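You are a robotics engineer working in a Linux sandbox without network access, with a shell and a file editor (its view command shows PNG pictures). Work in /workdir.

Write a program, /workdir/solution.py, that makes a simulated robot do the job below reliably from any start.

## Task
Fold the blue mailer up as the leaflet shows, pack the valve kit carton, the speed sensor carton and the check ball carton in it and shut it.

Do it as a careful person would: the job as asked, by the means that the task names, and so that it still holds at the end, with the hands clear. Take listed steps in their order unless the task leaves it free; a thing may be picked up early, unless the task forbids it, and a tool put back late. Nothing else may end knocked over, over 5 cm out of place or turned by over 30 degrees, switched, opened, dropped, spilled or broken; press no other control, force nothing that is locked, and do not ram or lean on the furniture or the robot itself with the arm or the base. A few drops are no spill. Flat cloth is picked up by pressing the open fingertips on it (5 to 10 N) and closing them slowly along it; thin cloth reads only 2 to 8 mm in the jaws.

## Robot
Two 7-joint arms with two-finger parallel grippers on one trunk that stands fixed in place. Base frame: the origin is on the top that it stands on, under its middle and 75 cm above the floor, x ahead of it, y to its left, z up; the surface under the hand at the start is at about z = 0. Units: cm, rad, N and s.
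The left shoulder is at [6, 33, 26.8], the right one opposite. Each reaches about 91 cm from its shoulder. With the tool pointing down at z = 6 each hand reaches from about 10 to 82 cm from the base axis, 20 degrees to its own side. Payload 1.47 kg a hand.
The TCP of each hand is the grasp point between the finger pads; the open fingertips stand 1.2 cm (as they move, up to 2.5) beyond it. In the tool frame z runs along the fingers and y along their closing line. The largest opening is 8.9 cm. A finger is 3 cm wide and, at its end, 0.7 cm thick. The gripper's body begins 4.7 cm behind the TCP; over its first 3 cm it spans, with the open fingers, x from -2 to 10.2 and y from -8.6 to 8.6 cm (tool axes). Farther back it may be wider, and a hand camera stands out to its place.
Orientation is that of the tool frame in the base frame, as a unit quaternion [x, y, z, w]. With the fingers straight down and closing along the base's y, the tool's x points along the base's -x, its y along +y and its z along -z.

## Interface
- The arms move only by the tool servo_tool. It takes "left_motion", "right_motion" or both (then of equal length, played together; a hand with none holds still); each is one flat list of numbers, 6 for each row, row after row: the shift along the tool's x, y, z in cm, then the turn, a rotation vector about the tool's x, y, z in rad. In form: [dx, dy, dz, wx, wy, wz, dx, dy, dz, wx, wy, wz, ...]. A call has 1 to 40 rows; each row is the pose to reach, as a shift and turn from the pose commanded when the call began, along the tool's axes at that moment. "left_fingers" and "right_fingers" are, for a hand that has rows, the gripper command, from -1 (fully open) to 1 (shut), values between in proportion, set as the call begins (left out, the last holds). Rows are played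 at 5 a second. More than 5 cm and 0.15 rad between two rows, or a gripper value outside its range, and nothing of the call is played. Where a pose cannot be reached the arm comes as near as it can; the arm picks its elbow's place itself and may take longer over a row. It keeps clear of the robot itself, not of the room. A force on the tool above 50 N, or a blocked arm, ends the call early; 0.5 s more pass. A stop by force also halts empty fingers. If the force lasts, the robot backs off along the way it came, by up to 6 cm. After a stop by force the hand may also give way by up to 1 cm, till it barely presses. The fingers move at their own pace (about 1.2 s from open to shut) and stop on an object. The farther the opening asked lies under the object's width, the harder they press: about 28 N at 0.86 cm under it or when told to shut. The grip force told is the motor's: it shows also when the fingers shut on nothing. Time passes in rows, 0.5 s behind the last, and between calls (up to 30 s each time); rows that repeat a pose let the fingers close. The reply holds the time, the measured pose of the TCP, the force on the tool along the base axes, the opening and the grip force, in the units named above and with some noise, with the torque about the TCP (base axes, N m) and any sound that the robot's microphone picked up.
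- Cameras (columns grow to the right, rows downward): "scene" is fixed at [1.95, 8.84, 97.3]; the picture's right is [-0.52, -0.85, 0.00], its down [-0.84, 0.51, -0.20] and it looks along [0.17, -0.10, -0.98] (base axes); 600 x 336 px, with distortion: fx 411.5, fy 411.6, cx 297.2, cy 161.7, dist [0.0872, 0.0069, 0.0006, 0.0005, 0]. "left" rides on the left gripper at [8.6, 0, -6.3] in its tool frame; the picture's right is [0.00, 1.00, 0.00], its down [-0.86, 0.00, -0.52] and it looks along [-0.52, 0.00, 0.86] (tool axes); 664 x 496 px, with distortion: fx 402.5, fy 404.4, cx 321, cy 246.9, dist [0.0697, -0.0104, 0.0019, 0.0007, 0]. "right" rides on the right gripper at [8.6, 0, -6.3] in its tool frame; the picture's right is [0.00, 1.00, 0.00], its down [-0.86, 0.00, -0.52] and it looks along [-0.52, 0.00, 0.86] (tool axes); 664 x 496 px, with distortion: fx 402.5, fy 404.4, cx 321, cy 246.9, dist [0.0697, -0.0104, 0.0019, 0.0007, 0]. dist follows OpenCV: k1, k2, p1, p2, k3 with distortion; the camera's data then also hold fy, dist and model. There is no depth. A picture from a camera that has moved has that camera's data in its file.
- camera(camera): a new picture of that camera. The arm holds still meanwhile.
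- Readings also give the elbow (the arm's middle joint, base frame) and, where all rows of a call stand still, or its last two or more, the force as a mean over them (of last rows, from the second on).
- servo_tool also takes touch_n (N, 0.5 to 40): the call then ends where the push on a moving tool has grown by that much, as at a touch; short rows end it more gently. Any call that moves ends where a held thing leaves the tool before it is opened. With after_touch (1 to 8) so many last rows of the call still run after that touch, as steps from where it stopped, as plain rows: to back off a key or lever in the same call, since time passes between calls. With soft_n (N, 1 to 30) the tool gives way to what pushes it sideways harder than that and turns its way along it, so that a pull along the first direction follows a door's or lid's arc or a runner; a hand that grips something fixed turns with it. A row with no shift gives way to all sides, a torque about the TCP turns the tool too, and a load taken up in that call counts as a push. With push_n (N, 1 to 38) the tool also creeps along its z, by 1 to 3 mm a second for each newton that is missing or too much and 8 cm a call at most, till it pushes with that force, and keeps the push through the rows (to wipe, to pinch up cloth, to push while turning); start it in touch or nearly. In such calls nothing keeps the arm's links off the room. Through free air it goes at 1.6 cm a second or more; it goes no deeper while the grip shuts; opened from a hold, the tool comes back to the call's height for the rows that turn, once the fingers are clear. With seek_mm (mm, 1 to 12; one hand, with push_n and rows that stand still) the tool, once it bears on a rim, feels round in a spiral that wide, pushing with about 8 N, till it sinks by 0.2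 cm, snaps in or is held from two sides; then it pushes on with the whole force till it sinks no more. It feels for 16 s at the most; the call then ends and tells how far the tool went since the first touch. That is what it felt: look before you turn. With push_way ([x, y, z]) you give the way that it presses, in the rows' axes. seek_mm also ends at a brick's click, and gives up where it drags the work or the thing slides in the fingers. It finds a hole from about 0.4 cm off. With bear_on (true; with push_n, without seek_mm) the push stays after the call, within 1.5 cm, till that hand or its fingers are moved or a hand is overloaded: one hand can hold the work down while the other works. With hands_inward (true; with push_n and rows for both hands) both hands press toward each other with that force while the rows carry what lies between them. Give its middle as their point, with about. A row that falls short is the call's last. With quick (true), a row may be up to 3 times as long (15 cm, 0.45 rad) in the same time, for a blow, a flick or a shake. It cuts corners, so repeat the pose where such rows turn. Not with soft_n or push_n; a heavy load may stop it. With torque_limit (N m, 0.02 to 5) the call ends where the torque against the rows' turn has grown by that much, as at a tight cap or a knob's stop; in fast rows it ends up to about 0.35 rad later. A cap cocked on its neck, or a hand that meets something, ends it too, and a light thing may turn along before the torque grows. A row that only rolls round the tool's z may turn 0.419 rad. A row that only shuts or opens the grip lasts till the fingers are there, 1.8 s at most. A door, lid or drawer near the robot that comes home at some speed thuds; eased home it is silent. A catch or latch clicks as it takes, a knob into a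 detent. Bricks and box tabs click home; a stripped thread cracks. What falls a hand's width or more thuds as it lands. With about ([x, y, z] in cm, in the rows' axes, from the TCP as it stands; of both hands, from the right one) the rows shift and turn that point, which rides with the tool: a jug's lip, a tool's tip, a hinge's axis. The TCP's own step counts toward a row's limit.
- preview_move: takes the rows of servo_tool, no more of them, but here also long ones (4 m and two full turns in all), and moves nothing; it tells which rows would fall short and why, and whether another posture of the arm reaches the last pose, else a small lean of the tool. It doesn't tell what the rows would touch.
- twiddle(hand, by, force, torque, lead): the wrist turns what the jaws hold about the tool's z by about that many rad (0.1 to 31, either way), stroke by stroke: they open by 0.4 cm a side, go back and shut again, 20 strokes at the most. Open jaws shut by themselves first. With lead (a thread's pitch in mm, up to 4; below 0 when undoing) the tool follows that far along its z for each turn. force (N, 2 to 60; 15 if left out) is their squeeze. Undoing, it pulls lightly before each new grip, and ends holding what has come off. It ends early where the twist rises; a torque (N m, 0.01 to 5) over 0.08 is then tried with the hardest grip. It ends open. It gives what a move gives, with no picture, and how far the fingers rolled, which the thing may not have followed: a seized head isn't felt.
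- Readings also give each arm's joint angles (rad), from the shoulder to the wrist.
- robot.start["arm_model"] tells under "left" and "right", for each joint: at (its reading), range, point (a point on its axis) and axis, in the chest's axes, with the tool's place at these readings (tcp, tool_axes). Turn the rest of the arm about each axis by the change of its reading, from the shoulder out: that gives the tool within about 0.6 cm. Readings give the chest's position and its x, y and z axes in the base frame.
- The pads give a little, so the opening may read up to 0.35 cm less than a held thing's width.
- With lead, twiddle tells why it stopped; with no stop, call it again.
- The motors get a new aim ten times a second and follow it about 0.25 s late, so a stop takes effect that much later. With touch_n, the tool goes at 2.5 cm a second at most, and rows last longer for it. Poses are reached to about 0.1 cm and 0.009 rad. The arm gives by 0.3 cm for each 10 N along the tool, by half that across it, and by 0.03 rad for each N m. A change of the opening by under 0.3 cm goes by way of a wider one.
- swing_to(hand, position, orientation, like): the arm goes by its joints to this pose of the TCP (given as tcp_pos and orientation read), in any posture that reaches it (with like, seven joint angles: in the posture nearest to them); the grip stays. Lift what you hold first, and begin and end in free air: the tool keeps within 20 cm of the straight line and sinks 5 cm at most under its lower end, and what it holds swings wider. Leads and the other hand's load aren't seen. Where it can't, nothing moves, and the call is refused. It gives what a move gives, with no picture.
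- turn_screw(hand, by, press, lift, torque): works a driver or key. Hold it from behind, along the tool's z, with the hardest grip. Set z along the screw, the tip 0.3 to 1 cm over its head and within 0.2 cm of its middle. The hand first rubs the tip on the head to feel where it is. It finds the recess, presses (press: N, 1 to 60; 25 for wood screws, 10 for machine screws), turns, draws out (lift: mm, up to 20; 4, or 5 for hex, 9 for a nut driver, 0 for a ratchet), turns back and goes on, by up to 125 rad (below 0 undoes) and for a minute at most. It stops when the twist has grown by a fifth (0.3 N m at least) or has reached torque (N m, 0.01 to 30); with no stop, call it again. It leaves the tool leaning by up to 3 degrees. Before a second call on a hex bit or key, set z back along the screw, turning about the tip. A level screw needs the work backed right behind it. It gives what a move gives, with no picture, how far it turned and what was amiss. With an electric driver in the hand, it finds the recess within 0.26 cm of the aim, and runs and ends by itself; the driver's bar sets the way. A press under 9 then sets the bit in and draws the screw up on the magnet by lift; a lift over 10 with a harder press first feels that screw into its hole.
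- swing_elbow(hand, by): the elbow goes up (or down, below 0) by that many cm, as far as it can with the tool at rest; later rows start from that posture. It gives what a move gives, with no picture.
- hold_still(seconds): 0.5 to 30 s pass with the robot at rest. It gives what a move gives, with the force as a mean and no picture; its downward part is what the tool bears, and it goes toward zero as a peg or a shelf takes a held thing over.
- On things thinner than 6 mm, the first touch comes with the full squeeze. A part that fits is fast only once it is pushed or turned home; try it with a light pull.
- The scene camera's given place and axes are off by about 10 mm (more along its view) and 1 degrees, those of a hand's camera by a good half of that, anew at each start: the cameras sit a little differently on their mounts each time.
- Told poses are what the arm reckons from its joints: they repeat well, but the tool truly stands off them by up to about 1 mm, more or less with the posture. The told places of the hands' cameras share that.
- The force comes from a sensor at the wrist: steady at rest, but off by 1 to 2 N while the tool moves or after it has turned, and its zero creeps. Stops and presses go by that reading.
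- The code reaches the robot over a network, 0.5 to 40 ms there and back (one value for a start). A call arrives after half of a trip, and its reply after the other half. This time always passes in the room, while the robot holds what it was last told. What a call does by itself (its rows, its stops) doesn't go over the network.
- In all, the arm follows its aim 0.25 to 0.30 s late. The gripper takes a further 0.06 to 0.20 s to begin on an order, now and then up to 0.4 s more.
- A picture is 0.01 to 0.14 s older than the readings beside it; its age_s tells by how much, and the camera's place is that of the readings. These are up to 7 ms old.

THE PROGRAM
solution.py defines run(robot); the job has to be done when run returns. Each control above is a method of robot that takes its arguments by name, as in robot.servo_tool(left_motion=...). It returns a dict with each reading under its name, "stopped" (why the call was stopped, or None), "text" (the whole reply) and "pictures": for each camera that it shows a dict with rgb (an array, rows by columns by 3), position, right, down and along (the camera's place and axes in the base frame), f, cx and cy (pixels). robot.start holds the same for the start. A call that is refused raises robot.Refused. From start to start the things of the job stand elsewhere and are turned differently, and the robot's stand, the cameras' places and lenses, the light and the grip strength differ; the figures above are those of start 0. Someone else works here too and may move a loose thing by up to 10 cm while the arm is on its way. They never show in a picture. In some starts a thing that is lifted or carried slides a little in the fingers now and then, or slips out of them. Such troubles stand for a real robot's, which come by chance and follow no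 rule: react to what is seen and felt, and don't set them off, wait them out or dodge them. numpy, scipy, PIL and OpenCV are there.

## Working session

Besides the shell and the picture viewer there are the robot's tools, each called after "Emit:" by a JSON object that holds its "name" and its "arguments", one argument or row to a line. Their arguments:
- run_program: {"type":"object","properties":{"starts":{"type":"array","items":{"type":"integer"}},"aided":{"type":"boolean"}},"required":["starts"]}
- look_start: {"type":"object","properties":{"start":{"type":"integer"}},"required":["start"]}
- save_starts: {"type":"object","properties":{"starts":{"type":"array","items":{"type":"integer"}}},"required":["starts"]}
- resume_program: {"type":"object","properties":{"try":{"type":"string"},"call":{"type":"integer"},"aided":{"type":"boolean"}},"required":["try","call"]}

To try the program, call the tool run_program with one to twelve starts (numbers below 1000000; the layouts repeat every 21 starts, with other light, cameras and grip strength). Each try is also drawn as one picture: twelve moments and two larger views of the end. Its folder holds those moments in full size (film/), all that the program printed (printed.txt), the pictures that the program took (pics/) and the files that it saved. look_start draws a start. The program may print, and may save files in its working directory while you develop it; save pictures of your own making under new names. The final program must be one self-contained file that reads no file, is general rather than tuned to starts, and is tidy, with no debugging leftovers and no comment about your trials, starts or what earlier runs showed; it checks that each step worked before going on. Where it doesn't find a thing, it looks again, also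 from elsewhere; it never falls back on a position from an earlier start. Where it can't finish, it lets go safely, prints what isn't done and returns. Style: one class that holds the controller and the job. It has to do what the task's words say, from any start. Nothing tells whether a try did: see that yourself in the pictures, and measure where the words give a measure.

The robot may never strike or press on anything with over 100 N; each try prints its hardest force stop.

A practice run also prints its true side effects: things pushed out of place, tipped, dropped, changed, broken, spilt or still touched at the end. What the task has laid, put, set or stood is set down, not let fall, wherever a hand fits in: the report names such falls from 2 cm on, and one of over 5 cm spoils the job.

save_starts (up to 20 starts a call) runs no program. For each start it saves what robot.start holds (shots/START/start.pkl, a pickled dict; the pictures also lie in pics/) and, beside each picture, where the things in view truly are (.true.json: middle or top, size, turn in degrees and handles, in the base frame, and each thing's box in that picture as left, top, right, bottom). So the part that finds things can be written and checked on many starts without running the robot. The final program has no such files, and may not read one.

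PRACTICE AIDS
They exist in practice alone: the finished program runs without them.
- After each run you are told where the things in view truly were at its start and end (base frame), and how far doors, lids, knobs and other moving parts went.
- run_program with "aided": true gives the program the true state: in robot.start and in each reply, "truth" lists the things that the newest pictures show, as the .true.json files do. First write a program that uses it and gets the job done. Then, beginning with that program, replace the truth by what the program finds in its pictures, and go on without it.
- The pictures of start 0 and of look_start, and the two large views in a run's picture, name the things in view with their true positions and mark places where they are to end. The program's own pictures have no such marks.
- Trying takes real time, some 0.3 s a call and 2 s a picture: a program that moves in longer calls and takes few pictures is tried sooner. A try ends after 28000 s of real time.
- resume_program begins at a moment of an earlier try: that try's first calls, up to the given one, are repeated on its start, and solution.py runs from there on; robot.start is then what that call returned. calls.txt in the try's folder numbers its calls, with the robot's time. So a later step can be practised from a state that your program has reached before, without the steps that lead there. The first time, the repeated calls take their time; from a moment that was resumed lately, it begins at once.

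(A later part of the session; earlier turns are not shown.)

```bash
cd /workdir && cat src/d_cartons.py; cat dev/b dev/xb dev/full.py dev/inj.py dev/xh.py dev/x.py
```

```text
    # ---------------------------------------------------------------- cartons

    @staticmethod
    def corners(carton):
        half = np.array([(1, 1), (1, -1), (-1, -1), (-1, 1)]) * carton['size'][:2] / 2
        return carton['place'] + half @ turn(0, 0, carton['yaw'])[:2, :2].T

    def room(self, points, without):
        """How far these points stay from every loose carton but one."""
        room = 99.
        for name, carton in self.cartons.items():
            if name != without and name not in self.packed:
                offsets = (points[:, :2] - carton['place']) @ turn(0, 0, carton['yaw'])[:2, :2]
                room = min(room, np.linalg.norm(np.maximum(abs(offsets) - carton['size'][:2] / 2, 0), axis=1).min())
        return room

    @staticmethod
    def grasp_pose(place, camera, lean, width, height=0.):
        """The pose that holds a carton low down by its sides, with the gripper leaning to its camera's side."""
        axes = tool(camera, lean, camera)
        return vec(*place, height + .2 + 1.5 * abs(polar(lean)[1])) - axes @ fingertip(width), axes

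    def awkwardness(self, hand, name, place, camera, lean, width):
        """What speaks against a grasp: the arm's reach, the robot's own parts, the leaflet and other cartons."""
        point, axes = self.grasp_pose(place, camera, lean, width)
        wrist = (point - 28 * axes[:, 2])[:2] - SHOULDER[hand]
        cost = 2 * max(0, 23 - np.linalg.norm(wrist)) + .3 * max(0, abs(wrap(camera - bearing(*wrist))) - 150)
        spread = min(width + 2.6, WIDE) / 2
        # Balls round the fingers, knuckles, camera and wrist: x, y and z in the tool frame, and radius.
        parts = np.array([(0, spread + .6, 1, 1.6), (0, -spread - .6, 1, 1.6),
                          (0, spread + 1.2, -5, 3.4), (0, -spread - 1.2, -5, 3.4),
                          (7.5, 0, -7, 3.3), (0, 0, -14, 5.5), (0, 0, -22, 5.5), (0, 0, -30, 6)])
        centres, radii = point + parts[:, :3] @ axes.T, parts[:, 3]
        for post, radius in (((0, 0), 5.5), ((4, 0), 4), (SHOULDER['left'], 7.5), (SHOULDER['right'], 7.5)):
            cost += 2 * max(0, (radii + radius - np.linalg.norm(centres[:, :2] - post, axis=1)).max())
        cost += 3 * max(0, (centres[:, 0] + radii - LEAFLET - centres[:, 2] / 2).max())
        cost += 2.5 * sum(np.linalg.norm(place - where) < 1.5 and abs(wrap(camera - way)) < 20 and abs(lean - tilt) < 10
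                          for where, way, tilt in self.failed_grasps)
        fingers = np.concatenate([centres[:2] + k * axes[:, 0] for k in (-1.3, 0, 1.3)])
        return cost + 3 * max(0, 1.2 - self.room(fingers, name))

    @staticmethod
    def hand_for(carton):
        return 'left' if carton['place'][1] > 0 else 'right'

    def packing_grasp(self, name, carton):
        """Cost, hand, camera bearing, lean and width of the best grasp with which a carton can go into the tray."""
        hand, width = self.hand_for(carton), carton['size'][1]
        return min((self.awkwardness(hand, name, carton['place'], camera, 8, width), hand, camera, 8, width)
                   for camera in (carton['yaw'], carton['yaw'] + 180))

    def any_grasp(self, name, carton):
        """The same for the best grasp of all."""
        hand, options = self.hand_for(carton), []
        for quarter, lean in itertools.product(range(4), (0, 8, 16, 24, 30, -12, -24)):
            camera, width = carton['yaw'] + 90 * quarter, carton['size'][1 - quarter % 2]
            cost = self.awkwardness(hand, name, carton['place'], camera, lean, width)
            options.append((cost + abs(lean) / 20 + 1.5 * (quarter % 2), hand, camera, lean, width))
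        return min(options)

    def parking_place(self, name, hand, camera, lean, width):
        """Place and camera bearing for setting a held carton down beside the work, handy for packing."""
        held = self.cartons[name]
        card = self.place(self.state, RIM_PANEL, RIM_POINT)[:, :2]
        options = []
        places = itertools.product(np.arange(27, 35, 1.5), np.arange(32, 38.1, 1.5))
        for (x, y), bearing_there in itertools.product(places, range(0, 360, 30)):
            there = dict(held, place=vec(x, y * SIDE[hand]), yaw=held['yaw'] + bearing_there - camera)
            corners = self.corners(there)
            if abs(corners[:, 1]).min() < WORK_WIDTH + .3 or corners[:, 0].max() > LEAFLET - 1.5:
                continue
            rim = np.concatenate([corners, (corners + np.roll(corners, 1, 0)) / 2, [there['place']]])
            cost = (self.awkwardness(hand, name, there['place'], bearing_there, lean, width)
                    + self.packing_grasp(name, there)[0] + 2 * max(0, 3.4 - self.room(rim, name))
                    + 3 * max(0, 4 - cKDTree(card).query(rim)[0].min()) - .04 * x)
            options.append((cost, bearing_there, there))
        return min(options, key=lambda option: option[0])[1:]

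    def stand_by(self, hand):
        self.travel(hand, (vec(30, 30 * SIDE[hand], 26), SIDEWAYS[hand]))

    def find_carton(self, name):
        """Look for a carton that is not where it was: first above the hands, then all over the table."""
        for hand in sorted(SIDE, key=lambda hand: self.aim[hand][0][2]):
            point, axes = self.aim[hand]
            self.go(hand, (vec(*point[:2], max(point[2], 28)), axes), step=3)
            if name in self.note_cartons([self.picture(hand)]):
                return
        for x, y, z, camera in SURVEY:
            self.travel_both({hand: (vec(x, y * s, max(z, 28)), tool(camera * s)) for hand, s in SIDE.items()})
            if name in self.note_cartons([self.picture(hand) for hand in SIDE]):
                return
        raise RuntimeError(f'the {name} carton is not to be found')

    def pick(self, name, choose):
        """Grip a carton on the table with the grasp that choose gives. Returns that grasp, or None."""
        before = self.cartons[name]
        _, hand, camera, lean, width = choose(name, before)
        if self.aim[OTHER[hand]][0][1] * SIDE[OTHER[hand]] < 26:
            self.stand_by(OTHER[hand])
        opening = min(width + 2.6, WIDE)
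        self.travel(hand, self.grasp_pose(before['place'], camera, lean, width, 11), gap=opening)
        self.unwind(hand)
        if name not in self.note_cartons([self.picture(hand)]):
            point, axes = self.aim[hand]
            self.go(hand, (point + vec(*polar(camera), 1) * 4, axes))
            if name not in self.note_cartons([self.picture(hand)]):
                self.failed_grasps.append((before['place'], camera, lean))
                self.find_carton(name)
                return None
        carton = self.cartons[name]
        twist = wrap(2 * (carton['yaw'] - before['yaw'])) / 2
        shift = np.linalg.norm(carton['place'] - before['place'])
        if shift > 1.5 or abs(twist) > 12 or any(carton['size'] != before['size']):
            return None
        camera += twist
        self.go(hand, self.grasp_pose(carton['place'], camera, lean, width, 3.2), step=2.5)
        if not self.go(hand, self.grasp_pose(carton['place'], camera, lean, width, .05), step=.5, touch_n=5):
            self.grip(hand, width - .6, 5)
            if abs(self.gap(hand) - width) < .4:
                return hand, camera, lean, width
        self.failed_grasps.append((carton['place'], camera, lean))
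        self.grip(hand, opening)
        self.lift(hand, 10)
        return None

    def transport(self, hand, width, poses, lowest=-.3):
        """Carry a carton through poses and set it down, the fingertips sinking no farther than lowest. If the way
        is blocked it is set down there, and if it comes down on a wall it is taken back. Returns whether it arrived."""
        def held():
            return self.gap(hand) > width - .35

        try:
            arrived = not self.go(hand, *poses, step=2.5, holding=True)
        except RuntimeError:
            arrived = False
        if held():
            self.lift(hand, lowest - self.tip_height(hand), step=.3, touch_n=2.5, holding=True)
        if held() and self.tip_height(hand) > 5 and len(poses) > 1:
            self.transport(hand, width, poses[-2::-1])
            raise RuntimeError('the carton came down on a wall')
        arrived = arrived and held()
        self.grip(hand, min(width + .6, WIDE), 3)
        self.lift(hand, 2.5)
        return arrived

    def park(self, name):
        """Move a carton to the side, clear of the work."""
        for _ in range(GRASPS):
            grasp = self.pick(name, self.any_grasp)
            if grasp:
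                hand, camera, lean, width = grasp
                bearing_there, there = self.parking_place(name, *grasp)
                raised = self.moved(hand, (0, 0, CARRY_HEIGHT))
                above, low = (self.grasp_pose(there['place'], bearing_there, lean, width, z) for z in (CARRY_HEIGHT, 1))
                arrived = self.transport(hand, width, [raised, *self.arc(hand, raised, above), low])
                self.lift(hand, 9, step=3)
                if arrived:
                    self.cartons[name] = there
                    self.note_cartons([self.picture(hand)])
                    return
                self.find_carton(name)
        raise RuntimeError(f'the {name} carton could not be moved')

    def in_the_way(self):
        """The cartons that lie where the mailer is to be worked on, those farthest forward first."""
        names = [name for name, carton in self.cartons.items() if abs(self.corners(carton)[:, 1]).min() < WORK_WIDTH
                 or abs(carton['place'][1]) < WORK_WIDTH]
        return sorted(names, key=lambda name: -self.cartons[name]['place'][0])

    def approach_tray(self, hand):
        self.stand_by(OTHER[hand])
        self.travel(hand, self.at((-2, 24 * SIDE[hand], 19), FORWARD))
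        self.look(hand, (-2, 9 * SIDE[hand], 14), FORWARD)

    def shift_tray(self, hand, y):
        """Slide the finished tray sideways by the wall on the hand's side."""
        self.approach_tray(hand)
        self.take_side_wall(hand, 4.3)
        self.slide(hand, 25, y)
        self.let_go(hand)
        self.trace(hand, [(-2, 26 * SIDE[hand], 19)], FORWARD, step=3)

    def fetch(self, name):
        """Slide the tray away from a carton that has come to lie close by, and park that."""
        hand = self.hand_for(self.cartons[name])
        self.shift_tray(hand, -14 * SIDE[hand])
        self.find_carton(name)
        self.park(name)

    def nudge(self, hand, u, start, end):
        """Push the side of a carton in the tray from one v to another with the shut fingers."""
        way = np.sign(end - start)
        start, end = np.clip((start - 1.9 * way, end - 1.3 * way), -7.3, 7.3)
        axes = turn(2.5 * max(start, end, key=abs), 0, 0) @ PACKING
        self.trace(hand, [(u, start, 9), (u, start, 4.5)], axes)
        if not self.trace(hand, [(u, start, .9)], axes, step=.5, touch_n=5):
            self.trace(hand, [(u, end, .9)], axes, step=.5, touch_n=5)
        self.go(hand, self.moved(hand, (0, -.4 * way, .3)), self.moved(hand, (0, -.4 * way, 8)), step=3)

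    def arrange(self, hand, name, v):
        """Bring a carton in the tray to v, out of the way of the wings. Returns whether it is in the tray."""
        for tries_left in (2, 1, 0):
            self.trace(hand, [(-2, 0, 13)], PACKING, step=3, gap=0)
            view = self.picture(hand)
            self.locate([view], {})
            points = self.spot_in_tray(view, name)
            if len(points) < 500:
                return False
            low, high = points[:, 1].min(), points[:, 1].max()
            room = max(0, WING_ROOM - (high - low) / 2)
            shift = np.clip(v, -room, room) - (low + high) / 2
            if abs(shift) < .5 or not tries_left:
                return True
            side = low if shift > 0 else high
            self.nudge(hand, np.clip(points[:, 0].mean(), -2, 1.5), side, side + shift)

    def put_in(self, name, v):
        """Carry a carton into the tray, as near to v as the gripper fits. It counts as packed if it got that far."""
        if abs(self.cartons[name]['place'][1]) < 26:
            self.fetch(name)
        elif self.packing_grasp(name, self.cartons[name])[0] > 4:
            self.park(name)
        if abs(self.state['y']) > 3:
            self.shift_tray('left' if self.state['y'] < 0 else 'right', 0)
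        grasp = self.pick(name, self.packing_grasp)
        if not grasp:
            return
        hand, _, _, width = grasp
        s, v = SIDE[hand], np.clip(v, -2.5, 2.5)
        raised = self.moved(hand, (0, 0, CARRY_HEIGHT))
        way = self.arc(hand, raised, self.at((1.5, 22 * s, 3), tool(180), width))
        way += [self.at(point, PACKING, width)
                for point in ((.4, 15 * s, 2.8), (.4, 13.5 * s, OVER_WALL), (.4, v, OVER_WALL), (.4, v, 4.5))]
        # Between the other two cartons there is room only for the fingers' thin ends.
        self.transport(hand, width, [raised, *way], 1.45 if len(self.packed) == 2 else -.3)
        x, y, _ = self.aim[hand][0]
        if s * y < 20:
            self.packed.append(name)
            self.cartons[name]['place'] = vec(x, 14 * s)    # where to look if it is not in the tray after all
        self.lift(hand, max(0, 11 - self.tip_height(hand)), step=3)
        if name not in self.packed:
            self.find_carton(name)

    def pack(self, name, v):
        """Set a carton in the tray, push it the rest of the way to v and see that it is there."""
        if name in self.packed:
            self.approach_tray(self.hand_for(self.cartons[name]))
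        for _ in range(GRASPS):
            if name not in self.packed:
                self.put_in(name, v)
            if name in self.packed:
                hand = self.hand_for(self.cartons[name])
                s = SIDE[hand]
                if not self.arrange(hand, name, v):
                    self.packed.remove(name)
                self.go(hand, self.at((-2, 14 * s, 14), PACKING), self.at((1.5, 22 * s, 17), tool(180)), step=3)
            if name in self.packed:
                return
        raise RuntimeError(f'the {name} carton could not be packed')

#!/bin/bash
# dev/b            -> final solution.py ; dev/b dev [file] -> with logging wrapper and run() from file/stdin
cd /workdir
if [ -z "$1" ]; then cat src/*.py > solution.py; else cat src/*.py dev/wrap.py > solution.py; if [ -n "$2" ]; then cat $2 >> solution.py; else cat >> solution.py; fi; fi
python3 -m py_compile solution.py
#!/bin/bash
cd /workdir; cat dev/xh.py dev/x.py > tmp/xx.py; dev/b dev tmp/xx.py
def run(robot):
    j = Dev(robot); j.run(); log('end', j.last['t'], _time.strftime('%T'))
import os
def ticket():
    for k in range(100):
        try: os.mkdir('/workdir/tmp/ticket/%d' % k); return k
        except FileExistsError: pass
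DROPS = {0: {'valve kit': 12.5}, 1: {'valve kit': 9}, 2: {'valve kit': 6}, 3: {'valve kit': 3, 'check ball': 17}, 4: {'speed sensor': 13.5}, 5: {'speed sensor': 8},
         6: {'speed sensor': 4}, 7: {'check ball': 10}, 8: {'check ball': 5}, 9: {'valve kit': 21, 'speed sensor': 15.2}, 10: {'check ball': 0.2}, 11: {}}
class Inj(Dev):
    peek = ()
    def pack(s, name, v):
        s.now = name
        r = Dev.pack(s, name, v); s.now = None; return r
    now = None
    def transport(s, hand, width, poses, lowest=-.3):
        v = s.drops.get(s.now)
        if v is None or _sys._getframe(1).f_code.co_name != 'pack': return Dev.transport(s, hand, width, poses, lowest)
        del s.drops[s.now]
        rows = s.path(hand, poses, .5)
        k = next((k for k, r in enumerate(rows) if SIDE[hand] * s.local(r[0] + r[1] @ fingertip(width))[1] < v), len(rows) - 8)
        s.go(hand, *rows[k % 5:k + 1:5], step=3, holding=True)
        log('INJECT drop', s.now, v)
        s.grip(hand, width + .7, 3); s.grip(hand, width - .6, 3)
        s.grip(hand, min(width + .6, WIDE), 3); s.lift(hand, 2.5)
        s.robot.camera(camera=hand); t = s.robot.T.get(s.now); log('INJECT now', s.now in s.robot.fresh and (s.local(vec(*t['centre'])), t.get('size'), t['yaw']))
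        return False
    def go(s, hand, *poses, **k):
        f = _sys._getframe(1)
        while f.f_code.co_name in ('trace', 'by', 'lift'): f = f.f_back
        n = f.f_code.co_name
        if s.k == 11 and k.get('touch_n') == 33 and n not in s.done:
            s.done.add(n); log('INJECT skip overfold', n); poses = poses[:1]
        if s.k in (10, 11) and n == 'fold_wing' and len(poses) in (10, 4) and hand == ('left', 'right')[s.k - 10] and (n, len(poses)) not in s.done:
            s.done.add((n, len(poses))); log('INJECT wing miss')
            if len(poses) == 10: poses = poses[:5]
            else: s.by(hand, 0, 5 * SIDE[hand], 0); s.by(hand, -5, 0, 0); poses = poses[-1:]
        return Dev.go(s, hand, *poses, **k)
def run(robot):
    j = Inj(robot); j.k = ticket() % 12; j.drops = dict(DROPS[j.k]); j.done = set(); log('TICKET', j.k, j.drops)
    j.run(); log('end', j.last['t'], _time.strftime('%T'))
def resume(robot, f):
    j = Dev(robot); d = pickle.load(open('/workdir/runs/' + f, 'rb')); d.pop('n'); d.pop('aim')
    for k, v in d.items(): setattr(j, k, v)
    return j
def truth(j, cam='right'):
    j.robot.camera(camera=cam)
    T = j.robot.T; m = T['blue mailer']; R = turn(0, 0, m['yaw'] + 90)[:2, :2]
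    log('  T', m['centre'], m['yaw'], *[(n[:5], np.round((vec(*T[n]['centre'][:2]) - m['centre'][:2]) @ R, 1), T[n]['yaw']) for n in CARTONS if n in T])
def run(robot):
    j = resume(robot, '089_start103/step03.pkl'); j.peek=()
    j.first, j.stop = 3, 6
    for n, f in j.steps(): f()
```

```bash
cd /workdir && sed -n 278,330p src/e_fold.py; cat dev/wrap.py; cat dev/s; cat dev/c dev/g | head -60; ls runs | tail -30
```

```text
        self.trace(hand, [(-2, 20 * s, 15)], SIDEWAYS[hand], step=3, gap=0)
        self.take_front_wall(holder)
        self.slide(holder, 25, -5 * s)
        self.look(hand, (-1, 17 * s, 14), SIDEWAYS[hand])
        for end, name, far in ((1, hand + ' back ear', 156), (-1, hand + ' front ear', 152)):
            for more in (0, 4, 8):
                self.fold_ear(hand, end, far + more)
                self.state[name] = 76.
                self.look(hand, (-1, 15 * s, 14), SIDEWAYS[hand], {name: (20, 100)})
                if self.state[name] > 68:
                    break
            else:
                raise RuntimeError(f'the {name} does not stay folded')

    def raise_side(self, hand):
        """Roll the mailer, which the other hand grips, over the hand's side wall, so that this stands off the table."""
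        s, holder = SIDE[hand], OTHER[hand]
        self.trace(hand, [(0, 19 * s, 18)], self.frame()[1].T @ self.aim[hand][1], step=3)
        self.travel(hand, (vec(26, 47 * s, 34), SIDEWAYS[hand]))
        self.slide(holder, 29, -5 * s)
        self.pivot(holder, (0, 9.3 * s, 0), (-s, 0, 0), [*range(4, 65, 4), *range(60, -1, -4)])
        self.state[hand + ' outer'] = 23.

    def side_pose(self, hand, out, z, gap):
        """The pose with the pad of the finger nearer to the middle at this distance out from it."""
        return self.at((0, SIDE[hand] * (out + gap / 2), z), FORWARD, gap)

    def look_at_side(self, hand, creases):
        self.travel(hand, self.at((-1, 19 * SIDE[hand], 17), FORWARD))
        self.look(hand, creases={hand + ' outer': (0, 60), **creases})
        if self.state[hand + ' outer'] < 9:
            raise RuntimeError(f'the {hand} side wall stays flat')

    def plough_side(self, hand):
        """Raise the whole side panel to upright with the back of the inner finger."""
        def panel(angle):
            c, s = polar(angle)
            height = 13 * s - np.interp(angle, (30, 70), (1.5, 1.2))
            return self.side_pose(hand, 10 + 13 * c + HALF_CARD * s, max(.6, height), 5.8)

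        rest = self.state[hand + ' outer']
        out, z = 13 * vec(*polar(rest)) + (10, -1.3)
        z = max(z, .6)
        self.go(hand, self.side_pose(hand, out + 1.5, z + 6, 5.8), self.side_pose(hand, out + 1.5, z, 5.8), gap=5.8)
        angles = *np.arange(rest + 3, 90, 5), 90
        self.go(hand, self.side_pose(hand, out + .2, z, 5.8), *map(panel, angles), step=1)
        self.state.update({hand + ' outer': 88., hand + ' strip': 6., hand + ' inner': 6.})

    def tuck_side(self, hand):
        """Fold the inner wall over the ears and down, squeeze it home and press its tabs into their slots."""
        def at(out, z, gap=5.8):
            return self.side_pose(hand, out, z, gap)



# ---- dev wrapper
import json as _json, sys as _sys, time as _time, traceback as _tb
np.set_printoptions(precision=2, suppress=True, linewidth=220)
_log = open('log.txt', 'w')
def log(*a): print(*a, file=_log, flush=True)
def _short(n):
    n = n.replace('blue mailer ', '').replace('tuck ', '').replace('lid wing', 'wing').replace('wall top', 'strip').replace(' wall', '').replace(' carton', '')
    return n
class Spy:
    def __init__(s, robot): s.r = robot; s.start = robot.start; s.Refused = robot.Refused; s.n = 0; s.T = {}; s.job = None; s.fresh = []
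    def __getattr__(s, name):
        f = getattr(s.r, name)
        def call(**kw):
            s.n += 1
            r = f(**kw)
            t = r.get('truth')
            if name == 'camera':
                s.fresh = []
                if t:
                    t = t['things'] if isinstance(t, dict) else t
                    for x in t: s.T[_short(x['name'])] = x; s.fresh.append(_short(x['name']))
                _json.dump({'truth': t, 'state': {k: float(v) for k, v in s.job.state.items()}}, open('t%03d.json' % s.n, 'w'))
            elif name in ('servo_tool', 'swing_to'):
                fr = _sys._getframe(1); names = []
                while fr:
                    if fr.f_code.co_name not in ('play', 'go', 'by', 'run', '<module>') and 'self' in fr.f_locals and isinstance(fr.f_locals['self'], MailerJob): names.append('%s:%d' % (fr.f_code.co_name, fr.f_lineno))
                    fr = fr.f_back
                o, M = s.job.frame()
                for h in SIDE:
                    if h + '_motion' not in kw and kw.get('hand') != h:
                        if h + '_still pressing with' in r: log('      holder', h[0], vec(*r[h + '_tcp_pos']), 'F', vec(*r[h + '_ft_force']), 'g', r[h + '_finger_gap'], r[h + '_finger_force'], vec(*r[h + '_joint angles']))
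                        continue
                    p = vec(*r[h + '_tcp_pos']); R = Rotation.from_quat(r[h + '_orientation']).as_matrix(); g = r[h + '_finger_gap']
                    err = ''
                    if h + '_motion' in kw:
                        a, A = s.job.aim[h]; m = kw[h + '_motion'][-6:]; e = np.linalg.norm(a + A @ m[:3] - p)
                        er = np.degrees(np.linalg.norm(Rotation.from_matrix(R.T @ A @ Rotation.from_rotvec(m[3:]).as_matrix()).as_rotvec()))
                        if (e > .35 or er > 2) and not r['stopped'] and 'push_n' not in kw: err = 'ERR %.1f/%.0f J%s' % (e, er, vec(*r[h + '_joint angles']))
                    extra = [l[:160] for l in r['text'].split('\n') if not l.startswith(('stop', 't:', 'left_', 'right_', 'chest', 'left joints', 'right joints', 'truth'))]
                    log(' ', s.n, '<'.join(names[:2]), h[0], np.round(M.T @ (p + R @ fingertip(g) - o), 2), 'F', np.round(M.T @ vec(*r[h + '_ft_force']), 0), 'g', g, err,
                        ('J%s' % np.round(vec(*r[h + '_joint angles']), 1)) if names and names[0].startswith(('travel', 'settle', 'look')) else '',
                        (r['stopped'] or '').replace('the force on the tool changed by as much as', 'TOUCH')[:110], *extra)
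            return r
        return call
_PIV = {'flap': (22.16, 0), 'lid': (11.7, 0), 'back': (5.4, 0), 'front': (-5.4, 0)}
for _h, _s in SIDE.items():
    _PIV.update({_h + ' outer': (0, 9.3 * _s), _h + ' inner': (0, 16.32 * _s), _h + ' strip': (0, 15.64 * _s), _h + ' wing': (16.78, 8.2 * _s), _h + ' back ear': (8.62, 9 * _s), _h + ' front ear': (-8.62, 9 * _s)})
def _ab(n): return n.replace('left ', 'L').replace('right ', 'R').replace('front ear', 'fe').replace('back ear', 'be')
class Dev(MailerJob):
    scene = False
    def __init__(s, robot):
        spy = Spy(robot); spy.job = s; MailerJob.__init__(s, spy); s.fresh = set()
    def picture(s, hand):
        v = MailerJob.picture(s, hand); s.fresh |= set(s.robot.fresh); return v
    peek = ('fold_wings_and_flap', 'tuck_flap', 'press_lid', 'fold_first_side')
    def play(s, *a, **k):
        r = MailerJob.play(s, *a, **k); fr = _sys._getframe(1)
        while fr.f_code.co_name in ('play', 'go', 'by', 'trace', 'grip', 'pinch', 'lift', 'push'): fr = fr.f_back
        if fr.f_code.co_name in s.peek and s.robot.T:
            s.robot.camera(camera='scene'); T = s.robot.T
            b = T.get('blue mailer') if 'blue mailer' in s.robot.fresh else None
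            log('      ~', b and (b['centre'], b['yaw']), ', '.join('%s %.0f' % (_ab(n), T[n]['now']) for n in s.robot.fresh if n in ('lid', 'flap', 'back', 'front', 'left wing', 'right wing')))
        return r
    def report(s, tag, views, ok):
        T = s.robot.T; st = s.state; e = []; a = []; seen = s.support(views, st)
        if s.scene and T: s.robot.r.camera  # noqa
        for n in list(PANELS)[1:]:
            t = T.get(n) if n in s.fresh else None
            if t and n in ('front', 'back') or t and n.endswith('outer') or t and not st['back']:
                e.append(s.local(s.place(st, [list(PANELS).index(n)], vec(*_PIV[n], 0)[None])[0]) - s.local(vec(*t['pivot'])))
            if st[n] or (t and abs(t['now']) > 3): a.append('%s %.0f%s%s' % (_ab(n), st[n], '/%.0f' % t['now'] if t else '', '' if seen.get(n, 0) > 3 else '?'))
        log('*', s.robot.n, tag, 'OK' if ok else 'FAILED', s.agreement(views, st).sum(1).astype(int), vec(st['x'], st['y'], st['yaw']), 'err', np.mean(e, 0)[:2] if e else '', ', '.join(a)); s.fresh = set()
    def locate(s, views, creases):
        ok = MailerJob.locate(s, views, creases); s.report('locate', views, ok); return ok
    def calibrate(s, views):
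        ok = MailerJob.calibrate(s, views); s.report('calibrate %s' % vec(*(s.state[n] for h in SIDE for n in MOUNT[h])), views, ok); return ok
    def note_cartons(s, views):
        r = MailerJob.note_cartons(s, views); T = s.robot.T
        log('*', s.robot.n, 'cartons', *['%s %s %.0f m%.2f%s %s' % (n[:5], c['place'], c['yaw'], c['misfit'], ' SIDE' * int(c['size'][2] > 2), 'e%.1f z%.1f' % (np.linalg.norm(c['place'] - T[n]['centre'][:2]), T[n]['centre'][2]) if n in T else '') for n, c in s.cartons.items() if n in r]); return r
    def steps(s):
        def wrapped(k, name, f):
            def g():
                log('=====', k, name, 'call', s.robot.n, 't', s.last['t'], _time.strftime('%T'))
                pickle.dump({k: getattr(s, k) for k in ('state', 'cartons', 'packed', 'aim', 'locked')} | {'n': s.robot.n + s.n0}, open('step%02d.pkl' % k, 'wb'))
                try: f()
                except BaseException as e: log('!!!!!', repr(e), _tb.format_exc() if not type(e) is RuntimeError else ''); raise
            return name, g
        return [wrapped(k, *x) for k, x in enumerate(MailerJob.steps(s))][s.first:s.stop]
    first, stop, n0 = 0, None, 0
import pickle
#!/bin/bash
# dev/s [run]: one-glance summary of each try of a run
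cd /workdir; n=${1:-$(ls runs | tail -1 | cut -d_ -f1)}
for d in runs/${n}_*; do echo "## $d $(grep '^=====' $d/log.txt | tail -1 | cut -c6-60) | $(tail -1 $d/log.txt | cut -c1-30)"; grep -h "^!!!!!\|FAILED\|passed its limit\|blocked\|thud\|SIDE" $d/log.txt | cut -c1-${2:-170} | head -${3:-6}; done
#!/bin/bash
# dev/c run start step [width]: compact log of one step
awk -v k=$3 '$1=="====="{on=($2==k)} on' /workdir/runs/$1_start$2/log.txt | sed -E 's/<[^ ]*//; s/stopped in row ([0-9]+) \((left|right) hand\): /STOP\1 /; s/ was asked.*(as far along as|as far a|as far along a)//; s/; the commanded pose is now.*one//; s/the held thing left the tool/LEFT/; s/\. +/ /g; s/\.\]/]/; s/ +/ /g; s/ J\[[^]]*\]//; s/:[0-9]+ ([lr]) / \1 /; s/-0([] ])/0\1/g; s/\[ /[/g; s/ \]/]/g' | cut -c1-${4:-130}
#!/bin/bash
# dev/g run start from to [width]: log lines of calls from..to
awk -v a=$3 -v b=$4 '{n=($1=="*")?$2:$1; if (n ~ /^[0-9]+$/) cur=n+0; if (cur>=a && cur<=b) print}' /workdir/runs/$1_start$2/log.txt | sed -E 's/<[^ ]*//; s/stopped in row ([0-9]+) \((left|right) hand\): /STOP\1 /; s/ was asked; the commanded pose now lies on the row.s line, as far along as//; s/; the commanded pose is now the measured one//; s/\. +/ /g; s/\.\]/]/; s/ +/ /g' | cut -c1-${5:-150}
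087_start88
087_start89
087_start90
087_start91
087_start92
087_start93
087_start94
087_start95
087_start96
087_start97
087_start98
088_start100
088_start101
088_start102
088_start103
088_start104
088_start105
088_start106
088_start107
088_start108
088_start109
088_start110
088_start99
089_start103
089_start104
089_start109
090_start104
091_start104
092_start103
093_start103
```

```bash
cd /workdir && cat src/c_see.py
```

```text
    # ---------------------------------------------------------------- seeing

    def picture(self, hand):
        """A hand camera's picture, with the points where blue card meets the brown of table or cut edge."""
        view = dict(self.robot.camera(camera=hand)['pictures'][hand], hand=hand)
        colour = cv2.GaussianBlur(view['rgb'].astype(np.float32), (0, 0), .9)
        red, blue = colour[..., 0], colour[..., 2]
        table = blue < .75 * red - 4
        if table.mean() > .05:
            blue = blue * np.clip(.52 / np.median(blue[table] / red[table]), .8, 1.1)
        blueness = view['blueness'] = np.maximum((blue - red) / (blue + red + 12), np.minimum(18 - red, -1) / 120)
        card = (blueness > 0).astype(np.uint8)
        rows, columns = np.nonzero((card - cv2.erode(card, np.ones((3, 3), np.uint8)))[4:-4, 4:-4])
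        pixels = np.stack([columns, rows], 1) + 4.
        smooth = cv2.GaussianBlur(np.clip(blueness, -.3, .3), (0, 0), 1.6)
        slope = np.stack([self.sample(np.gradient(smooth, axis=axis), pixels) for axis in (1, 0)], 1)
        out = -slope / (np.linalg.norm(slope, axis=1, keepdims=True) + 1e-9)
        profile = self.sample(blueness, pixels[:, None] + np.arange(-3, 5)[:, None] * out[:, None])
        crisp = (profile[:, :2].min(1) > .2) & (profile[:, 5:].min(1) < -.15)
        crossing = np.clip(profile[:, 3] / np.maximum(profile[:, 3] - profile[:, 4], 1e-3), 0, 1.5)
        view['edge'], view['edge out'] = (pixels + crossing[:, None] * out)[crisp], out[crisp]
        return view

    @staticmethod
    def sample(image, pixels):
        """The image's values at these pixels; 0 outside it."""
        flat = pixels.reshape(-1, 2).astype(np.float32)
        padded = np.concatenate([flat, np.zeros((1024 - len(flat) % 1024, 2), np.float32)]).reshape(-1, 1024, 2)
        return cv2.remap(image, padded, None, cv2.INTER_LINEAR).ravel()[:len(flat)].reshape(pixels.shape[:-1])

    @staticmethod
    def eye(view, state):
        """Where the camera truly is and how it is turned."""
        error = [state[name] for name in MOUNT[view['hand']]]
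        axes = np.stack([view['right'], view['down'], view['along']], 1)
        return view['position'] + axes @ error[:3], axes @ turn(*error[3:])

    def project(self, view, state, points):
        position, axes = self.eye(view, state)
        ahead = (points - position) @ axes
        depth = np.maximum(ahead[..., 2], .1)
        x, y = np.clip(ahead[..., 0] / depth, -1.5, 1.5), np.clip(ahead[..., 1] / depth, -1.5, 1.5)
        k1, k2, p1, p2, k3 = view['dist']
        square = x * x + y * y
        gain = 1 + square * (k1 + square * (k2 + square * k3))
        return np.stack([view['f'] * (x * gain + 2 * p1 * x * y + p2 * (square + 2 * x * x)) + view['cx'],
                         view['fy'] * (y * gain + 2 * p2 * x * y + p1 * (square + 2 * y * y)) + view['cy']], -1)

    def unproject(self, view, pixels, height):
        """The points at this height that the pixels show."""
        position, axes = self.eye(view, self.state)
        lens = np.array([[view['f'], 0, view['cx']], [0, view['fy'], view['cy']], [0, 0, 1]])
        flat = cv2.undistortPoints(pixels.reshape(-1, 1, 2).astype(float), lens, np.array(view['dist'])).reshape(-1, 2)
        rays = np.c_[flat, np.ones(len(flat))] @ axes.T
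        return position + rays * (height - position[2]) / np.minimum(rays[:, 2:], -1e-3)

    @staticmethod
    def panel_poses(state):
        """Axes and origins that take each panel from the flat blank to where it is."""
        poses = {'base': (turn(0, 0, state['yaw']), vec(state['x'], state['y'], HALF_CARD))}
        for name, (parent, crease, out, _) in list(PANELS.items())[1:]:
            axes, origin = poses[parent]
            fold = turn(out[1] * state[name], -out[0] * state[name], 0)
            poses[name] = axes @ fold, origin + axes @ (vec(*crease, 0) - fold @ vec(*crease, 0))
        return [np.array(column) for column in zip(*poses.values())]

    def place(self, state, panel, points):
        axes, origins = self.panel_poses(state)
        return np.einsum('nij,nj->ni', axes[panel], points) + origins[panel]

    def outline(self, view, state):
        """Which points of the card's rim the view should show; for these, their place on the panel,
        the way outwards across the line of sight, and whether no card lies behind."""
        axes, origins = self.panel_poses(state)
        position, _ = self.eye(view, state)
        eyes = np.einsum('kji,kj->ki', axes, position - origins)

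        def cards_on_the_way(points):
            """Per panel, how far in front of each point the line of sight meets it."""
            rays = np.einsum('kji,nj->kni', axes, self.place(state, RIM_PANEL, points) - position)
            share = -eyes[:, None, 2] / (rays[..., 2] + 1e-9)
            crossing = eyes[:, None, :2] + share[..., None] * rays[..., :2]
            cell = np.clip(np.round(crossing * 10 + 300), 0, 599).astype(int)
            met = (PANEL_MAP[cell[..., 0], cell[..., 1]] == np.arange(len(PANELS))[:, None]) & (share > 0)
            return np.where(met, (1 - share) * distance, -np.inf)

        sight = eyes[RIM_PANEL] - RIM_POINT
        distance = np.linalg.norm(sight, axis=1)
        sight /= distance[:, None]
        out = np.cross(sight, np.cross(RIM_OUT, (0, 0, 1)))
        out /= np.linalg.norm(out, axis=1, keepdims=True) + 1e-9
        out *= np.sign((out * RIM_OUT).sum(1, keepdims=True))
        points = RIM_POINT + HALF_CARD * np.where(RIM_CREASE[:, None], out, np.sign(sight) * (0, 0, 1))
        others = np.arange(len(PANELS))[:, None] != RIM_PANEL
        hidden = ((cards_on_the_way(points) > .5) & others).any(0)
        free = ~((cards_on_the_way(points + .4 * out) > -np.inf) & others).any(0)
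        cut_shows = ~RIM_CREASE & ((sight * RIM_OUT).sum(1) * 2 * HALF_CARD * view['f'] / distance > 2.5)
        pixels = self.project(view, state, self.place(state, RIM_PANEL, points))
        framed = ((pixels > 4) & (pixels < np.array(view['blueness'].shape[::-1]) - 5)).all(1)
        buried = np.array([name in self.locked and name.endswith(('ear', 'inner')) for name in PANELS])[RIM_PANEL]
        shown = framed & ~hidden & ~buried & (free | cut_shows) & (abs(sight[:, 2]) > .08)
        return shown, points[shown], out[shown], free[shown]

    def votes(self, view, state, points, out, width):
        """For each point of an outline: 1 with card inside and table outside, -1 against that, else 0."""
        inside, outside = (self.sample(view['blueness'], self.project(view, state, points + way * width * out))
                           for way in (-1, 1))
        return ((inside > .2) & (outside < -.15)).astype(int) - ((inside < -.15) | (outside > .3))

    def silhouette(self, view, state):
        shown, points, out, free = self.outline(view, state)
        inner, outer = (self.place(state, RIM_PANEL[shown][free], p[free]) for p in (points, points + out))
        return RIM_PANEL[shown][free], inner, outer - inner

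    def agreement(self, views, state):
        """Per panel, how many points of the silhouette the pictures confirm, and how many they deny."""
        counts = np.zeros((2, len(PANELS)))
        for view in views:
            panel, points, out = self.silhouette(view, state)
            votes = self.votes(view, state, points, out, .3)
            counts += [np.bincount(panel, votes == vote, len(PANELS)) for vote in (1, -1)]
        return counts

    def search(self, views, state, reach, twist):
        """The state with the mailer at the place within reach where its silhouette fits best."""
        shifts = np.stack(np.meshgrid(*(np.arange(-r, r + .1) for r in reach), [0.]), -1).reshape(-1, 1, 3)
        yaws = np.arange(-twist, twist + .1, 3)
        centre = vec(state['x'], state['y'], 0)
        score = np.zeros((len(yaws), len(shifts)))
        flat = not any(state[name] > 10 for name in CREASES)
        for view in views:
            if flat:
                points = self.place(state, RIM_PANEL, RIM_POINT)[~RIM_CREASE]
                out = RIM_OUT[~RIM_CREASE] @ turn(0, 0, state['yaw']).T
            else:
                _, points, out = self.silhouette(view, state)
            some = slice(None, None, 1 + len(points) // 90)
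            for k, yaw in enumerate(yaws):
                twisted = turn(0, 0, yaw).T
                shifted = centre + (points[some] - centre) @ twisted + shifts
                votes = self.votes(view, state, shifted, out[some] @ twisted, .9)
                score[k] += np.where(votes < 0, -.3, votes).sum(1)
        k, n = np.unravel_index(score.argmax(), score.shape)
        return dict(state, x=state['x'] + shifts[n, 0, 0], y=state['y'] + shifts[n, 0, 1], yaw=state['yaw'] + yaws[k])

    def matches(self, view, state, window):
        """Pair the rim with the picture's edges up to window cm away. Returns each pair's panel, trust and
        miss, and a function that tells how far across the edge another state moves the rim's points."""
        shown, points, out, _ = self.outline(view, state)

        def image(values, shift=0.):
            return self.project(view, values, self.place(values, RIM_PANEL[shown], points + shift))

        if not shown.any() or not len(view['edge']):
            return np.zeros(0, int), np.zeros(0), np.zeros(0), lambda values: np.zeros(0)
        pixels = image(state)
        across = (image(state, .1 * out) - pixels) * 10
        normal = (image(state, .1 * np.cross(RIM_OUT[shown], (0, 0, 1))) - pixels) @ [[0, 1], [-1, 0]]
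        normal /= np.linalg.norm(normal, axis=1, keepdims=True) + 1e-9
        normal *= np.sign((normal * across).sum(1, keepdims=True))
        scale = np.maximum((normal * across).sum(1), 3)
        spread = 2.2 * window * np.median(scale)
        edges = cKDTree(np.c_[view['edge'], spread * view['edge out']])
        distance, nearest = edges.query(np.c_[pixels, spread * normal])
        miss = ((view['edge'][nearest] - pixels) * normal).sum(1) / scale
        trust = np.clip(1 - (miss / window) ** 2, 0, 1) ** 2 * (distance < 1.3 * window * scale + 2)
        return RIM_PANEL[shown], trust, miss, lambda values: ((image(values) - pixels) * normal).sum(1) / scale

    def support(self, views, state, window=.3):
        """Per panel, how many points of its rim lie on edges in the pictures."""
        pairs = [self.matches(view, state, window)[:2] for view in views]
        return dict(zip(PANELS, sum(np.bincount(panel, trust, len(PANELS)) for panel, trust in pairs)))

    def fit(self, views, state, doubt):
        """The state with the values named in doubt moved till the card's edges lie on those in the pictures."""
        names, state = list(doubt), dict(state)
        prior, weight = vec(*(state[name] for name in names)), np.diag(1 / vec(*doubt.values()) ** 2)
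        for window in (1.5, 1.5, 1., 1., .6, .6, .35, .35, .22, .22):
            matrix, pull = weight.copy(), weight @ (prior - [state[name] for name in names])
            for view in views:
                _, trust, miss, shift = self.matches(view, state, window)
                slopes = np.stack([shift({**state, name: state[name] + .01}) * 100 for name in names], 1)
                weighted = slopes.T * trust / max(.2, window / 2) ** 2
                matrix += weighted @ slopes
                pull += weighted @ miss
            for name, change in zip(names, np.linalg.solve(matrix, pull)):
                state[name] += change
        return state

    def fits(self, views, state):
        confirmed, denied = self.agreement(views, state).sum(1)
        return confirmed >= 20 and denied <= .25 * confirmed

    def calibrate(self, views):
        """Find the flat blank, and from its known shape how the hand cameras sit on their mounts."""
        mounts = MOUNT['left'] + MOUNT['right']
        state = self.search(views[-2:], {**self.state, 'x': 12, 'y': 0, 'yaw': 0}, (14, 30), 36)
        doubt = {'x': 9, 'y': 9, 'yaw': 20, **dict.fromkeys(mounts, .6)}
        state = self.fit(views, {**state, **dict.fromkeys(mounts, 0.)}, doubt)
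        found = all(self.fits(views[k:k + 2], state) or not self.agreement(views[k:k + 2], state)[1].any()
                    for k in range(0, len(views), 2)) and self.fits(views, state)
        if found:
            self.state = state
        return found

    def sweep(self, views, state, doubt, ranges):
        """The state with each crease that is named in ranges at the angle that the pictures bear out best."""
        for name, (low, high) in ranges.items():
            options = [state] + [{**state, name: angle} for angle in np.arange(low, high + 1, 3.)]
            scores = [sum(self.support(views, option, .45).values()) for option in options]
            if max(scores) > scores[0] + 3:
                state = self.fit(views, options[int(np.argmax(scores))], {**doubt, name: 8})
        return state

    def locate(self, views, creases):
        """Update the mailer's place and creases. For each crease just worked on, creases gives the range of
        angles it may have. Returns whether the pictures bear the result out."""
        doubt = {name: 8 if name in creases else 3 for name in CREASES
                 if name in creases or self.state[name] and name not in self.locked}
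        doubt.update(x=1.5, y=1.5, yaw=5)
        near = self.fit(views, self.state, doubt)
        state = self.sweep(views, near, doubt, creases)
        if not self.fits(views, state):
            state = near
        if not self.fits(views, state):
            far = self.fit(views, self.search(views, self.state, (12, 12), 24), doubt)
            state = self.sweep(views, far, doubt, creases)
        if not self.fits(views, state):
            denied = [name for name, count in zip(CREASES, self.agreement(views, near)[1, 1:]) if count > 2]
            loose = {name: (near[name] - 45, near[name] + 45) for name in denied if name not in self.locked}
            state = self.sweep(views, near, doubt, loose)
        if not self.fits(views, state):
            return False
        self.state = state
        return True

    def look(self, hand, point=None, axes=None, creases=None):
        """Locate the mailer from a point in its frame, or from where the hand is; failing that, from higher up."""
        if point is not None:
            self.go(hand, self.at(point, axes), step=3)
            self.unwind(hand)
        for shift in ((0, 0, 5), (-3, 3 * SIDE[hand], 5), None):
            if self.locate([self.picture(hand)], creases or {}):
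                return
            if shift:
                self.by(hand, *shift)
        raise RuntimeError('the mailer is not to be found')

    @staticmethod
    def colours(view):
        """Where a picture has the cartons' yellow, pale and red, and how bright it is, against the table's brown."""
        colour = cv2.GaussianBlur(view['rgb'].astype(np.float32), (0, 0), .8) + 6
        brown = view['blueness'] < -.15
        table = np.median(colour[brown], 0) if brown.mean() > .03 else vec(150, 115, 75)
        red, green, blue = np.moveaxis(np.log(colour / table), 2, 0)
        return ((blue - green < -.55) & (red - green < .2) & (green > -.7),
                (blue - green > .22) & (view['blueness'] < .2) & (blue > -.3),
                (red - green > .45) & (red > -1.3), green)

    def spot_in_tray(self, view, name):
        """The points, as u and v, that a carton covers in that part of the tray which the front wall leaves in view."""
        grid = np.stack(np.meshgrid(np.arange(-2.7, 5.3, .1), np.arange(-8.5, 8.6, .1), [2.05]), -1)[:, :, 0]
        origin, frame = self.frame()
        pixels = self.project(view, self.state, origin + grid @ frame.T)

        def patch(mask):
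            mask = cv2.morphologyEx(mask, cv2.MORPH_OPEN, np.ones((3, 3)))
            joined = cv2.dilate(mask, np.ones((7, 7)))
            outlines, _ = cv2.findContours(joined, cv2.RETR_EXTERNAL, cv2.CHAIN_APPROX_SIMPLE)
            if outlines:
                mask &= cv2.drawContours(np.zeros_like(mask), [max(outlines, key=cv2.contourArea)], 0, 1, -1)
                cv2.fillConvexPoly(mask, cv2.convexHull(cv2.findNonZero(mask)), 1)
            return mask

        yellow, pale, red = (self.sample(mask.astype(np.uint8), pixels) for mask in self.colours(view)[:3])
        yellow, red = patch(yellow), patch(red)
        patches = {'valve kit': yellow, 'speed sensor': patch(pale & ~yellow & ~red), 'check ball': red}
        return grid[patches[name] > 0, :2]

    def spot_cartons(self, view):
        """The cartons that a picture shows whole: per name its place, bearing, size as it lies and misfit."""
        yellows, pales, reds, green = self.colours(view)
        blues = view['blueness'] > .2
        ground = ((view['blueness'] < -.15) & ~reds & ~yellows & ~pales) | blues
        found = {}
        for mask in (reds, yellows, pales, reds | yellows | pales, yellows | pales | (green > .3)):
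            mask = cv2.morphologyEx(mask.astype(np.uint8), cv2.MORPH_CLOSE, np.ones((5, 5), np.uint8))
            mask = cv2.morphologyEx(mask, cv2.MORPH_OPEN, np.ones((3, 3), np.uint8))
            for contour in cv2.findContours(mask, cv2.RETR_EXTERNAL, cv2.CHAIN_APPROX_SIMPLE)[0]:
                hull = cv2.convexHull(contour)
                left, top, width, height = cv2.boundingRect(hull)
                if (not 200 < cv2.contourArea(hull) < 60000 or min(left, top) < 2
                        or left + width > mask.shape[1] - 2 or top + height > mask.shape[0] - 2):
                    continue
                region = cv2.fillConvexPoly(np.zeros_like(mask), hull, 1)
                ring = cv2.dilate(region, np.ones((15, 15), np.uint8)) > cv2.dilate(region, np.ones((5, 5), np.uint8))
                region = region > 0
                if ground[ring].mean() < .6 or mask[region].mean() < .5 or blues[region].mean() > .1:
                    continue
                name = ('check ball' if reds[region].mean() > .05 else
                        'valve kit' if yellows[region].mean() > .02 else 'speed sensor')
                if name == 'speed sensor':      # glare washes the print out: then only the place tells what it is
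                    place = self.unproject(view, hull, 1.)[:, :2].mean(0)
                    known = [key for key, carton in self.cartons.items() if np.linalg.norm(carton['place'] - place) < 2]
                    if np.ptp(np.percentile(green[region], (8, 90))) < .3:
                        name = known[0] if known else None
                carton = name and self.fit_carton(view, hull.reshape(-1, 2), CARTONS[name])
                if carton and carton['misfit'] < found.get(name, {'misfit': .16})['misfit']:
                    found[name] = carton
        return found

    def fit_carton(self, view, hull, size):
        """The block of this size, lying flat or on its long side, whose picture best fills the hull.
        Its sides may be too dark to count, so the hull may end anywhere between top and foot."""
        centre, sides, angle = cv2.minAreaRect(self.unproject(view, hull, size[2] / 2)[:, :2].astype(np.float32))
        if not (-8 < centre[0] < 55 and abs(centre[1]) < 66 and .7 * size[0] < max(sides) < 2 * size[0]):
            return None
        ways = np.array(polar(np.arange(0, 360, 15)))
        reach = (hull @ ways).max(0) + .5
        pixel = np.linalg.norm(vec(*centre, 0) - view['position']) / view['f']
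        corners = np.array(list(itertools.product((-.5, .5), (-.5, .5), (0, 1))))
        options = []
        for lying, handicap in ((vec(*size), 0), (vec(size[0], size[2], size[1]), .12)):
            def misses(place):
                points = (corners * lying) @ turn(0, 0, place[2]).T + vec(place[0], place[1], 0)
                spans = self.project(view, self.state, points) @ ways
                return (np.clip(reach, spans[1::2].max(0), spans.max(0)) - reach) * pixel

            for yaw in (angle, angle + 90):
                best = least_squares(misses, [*centre, yaw], x_scale=[1, 1, 20], max_nfev=15)
                options.append({'place': best.x[:2], 'yaw': best.x[2], 'size': lying,
                                'misfit': np.sqrt(np.mean(best.fun ** 2)) + handicap})
        return min(options, key=lambda option: option['misfit'])

    def note_cartons(self, views):
        """Remember where these pictures show the cartons best. Returns the names of those seen."""
        best = {}
        for view in views:
            for name, carton in self.spot_cartons(view).items():
                if name not in best or carton['misfit'] < best[name]['misfit']:
                    best[name] = carton
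        self.cartons.update(best)
        return set(best)
```

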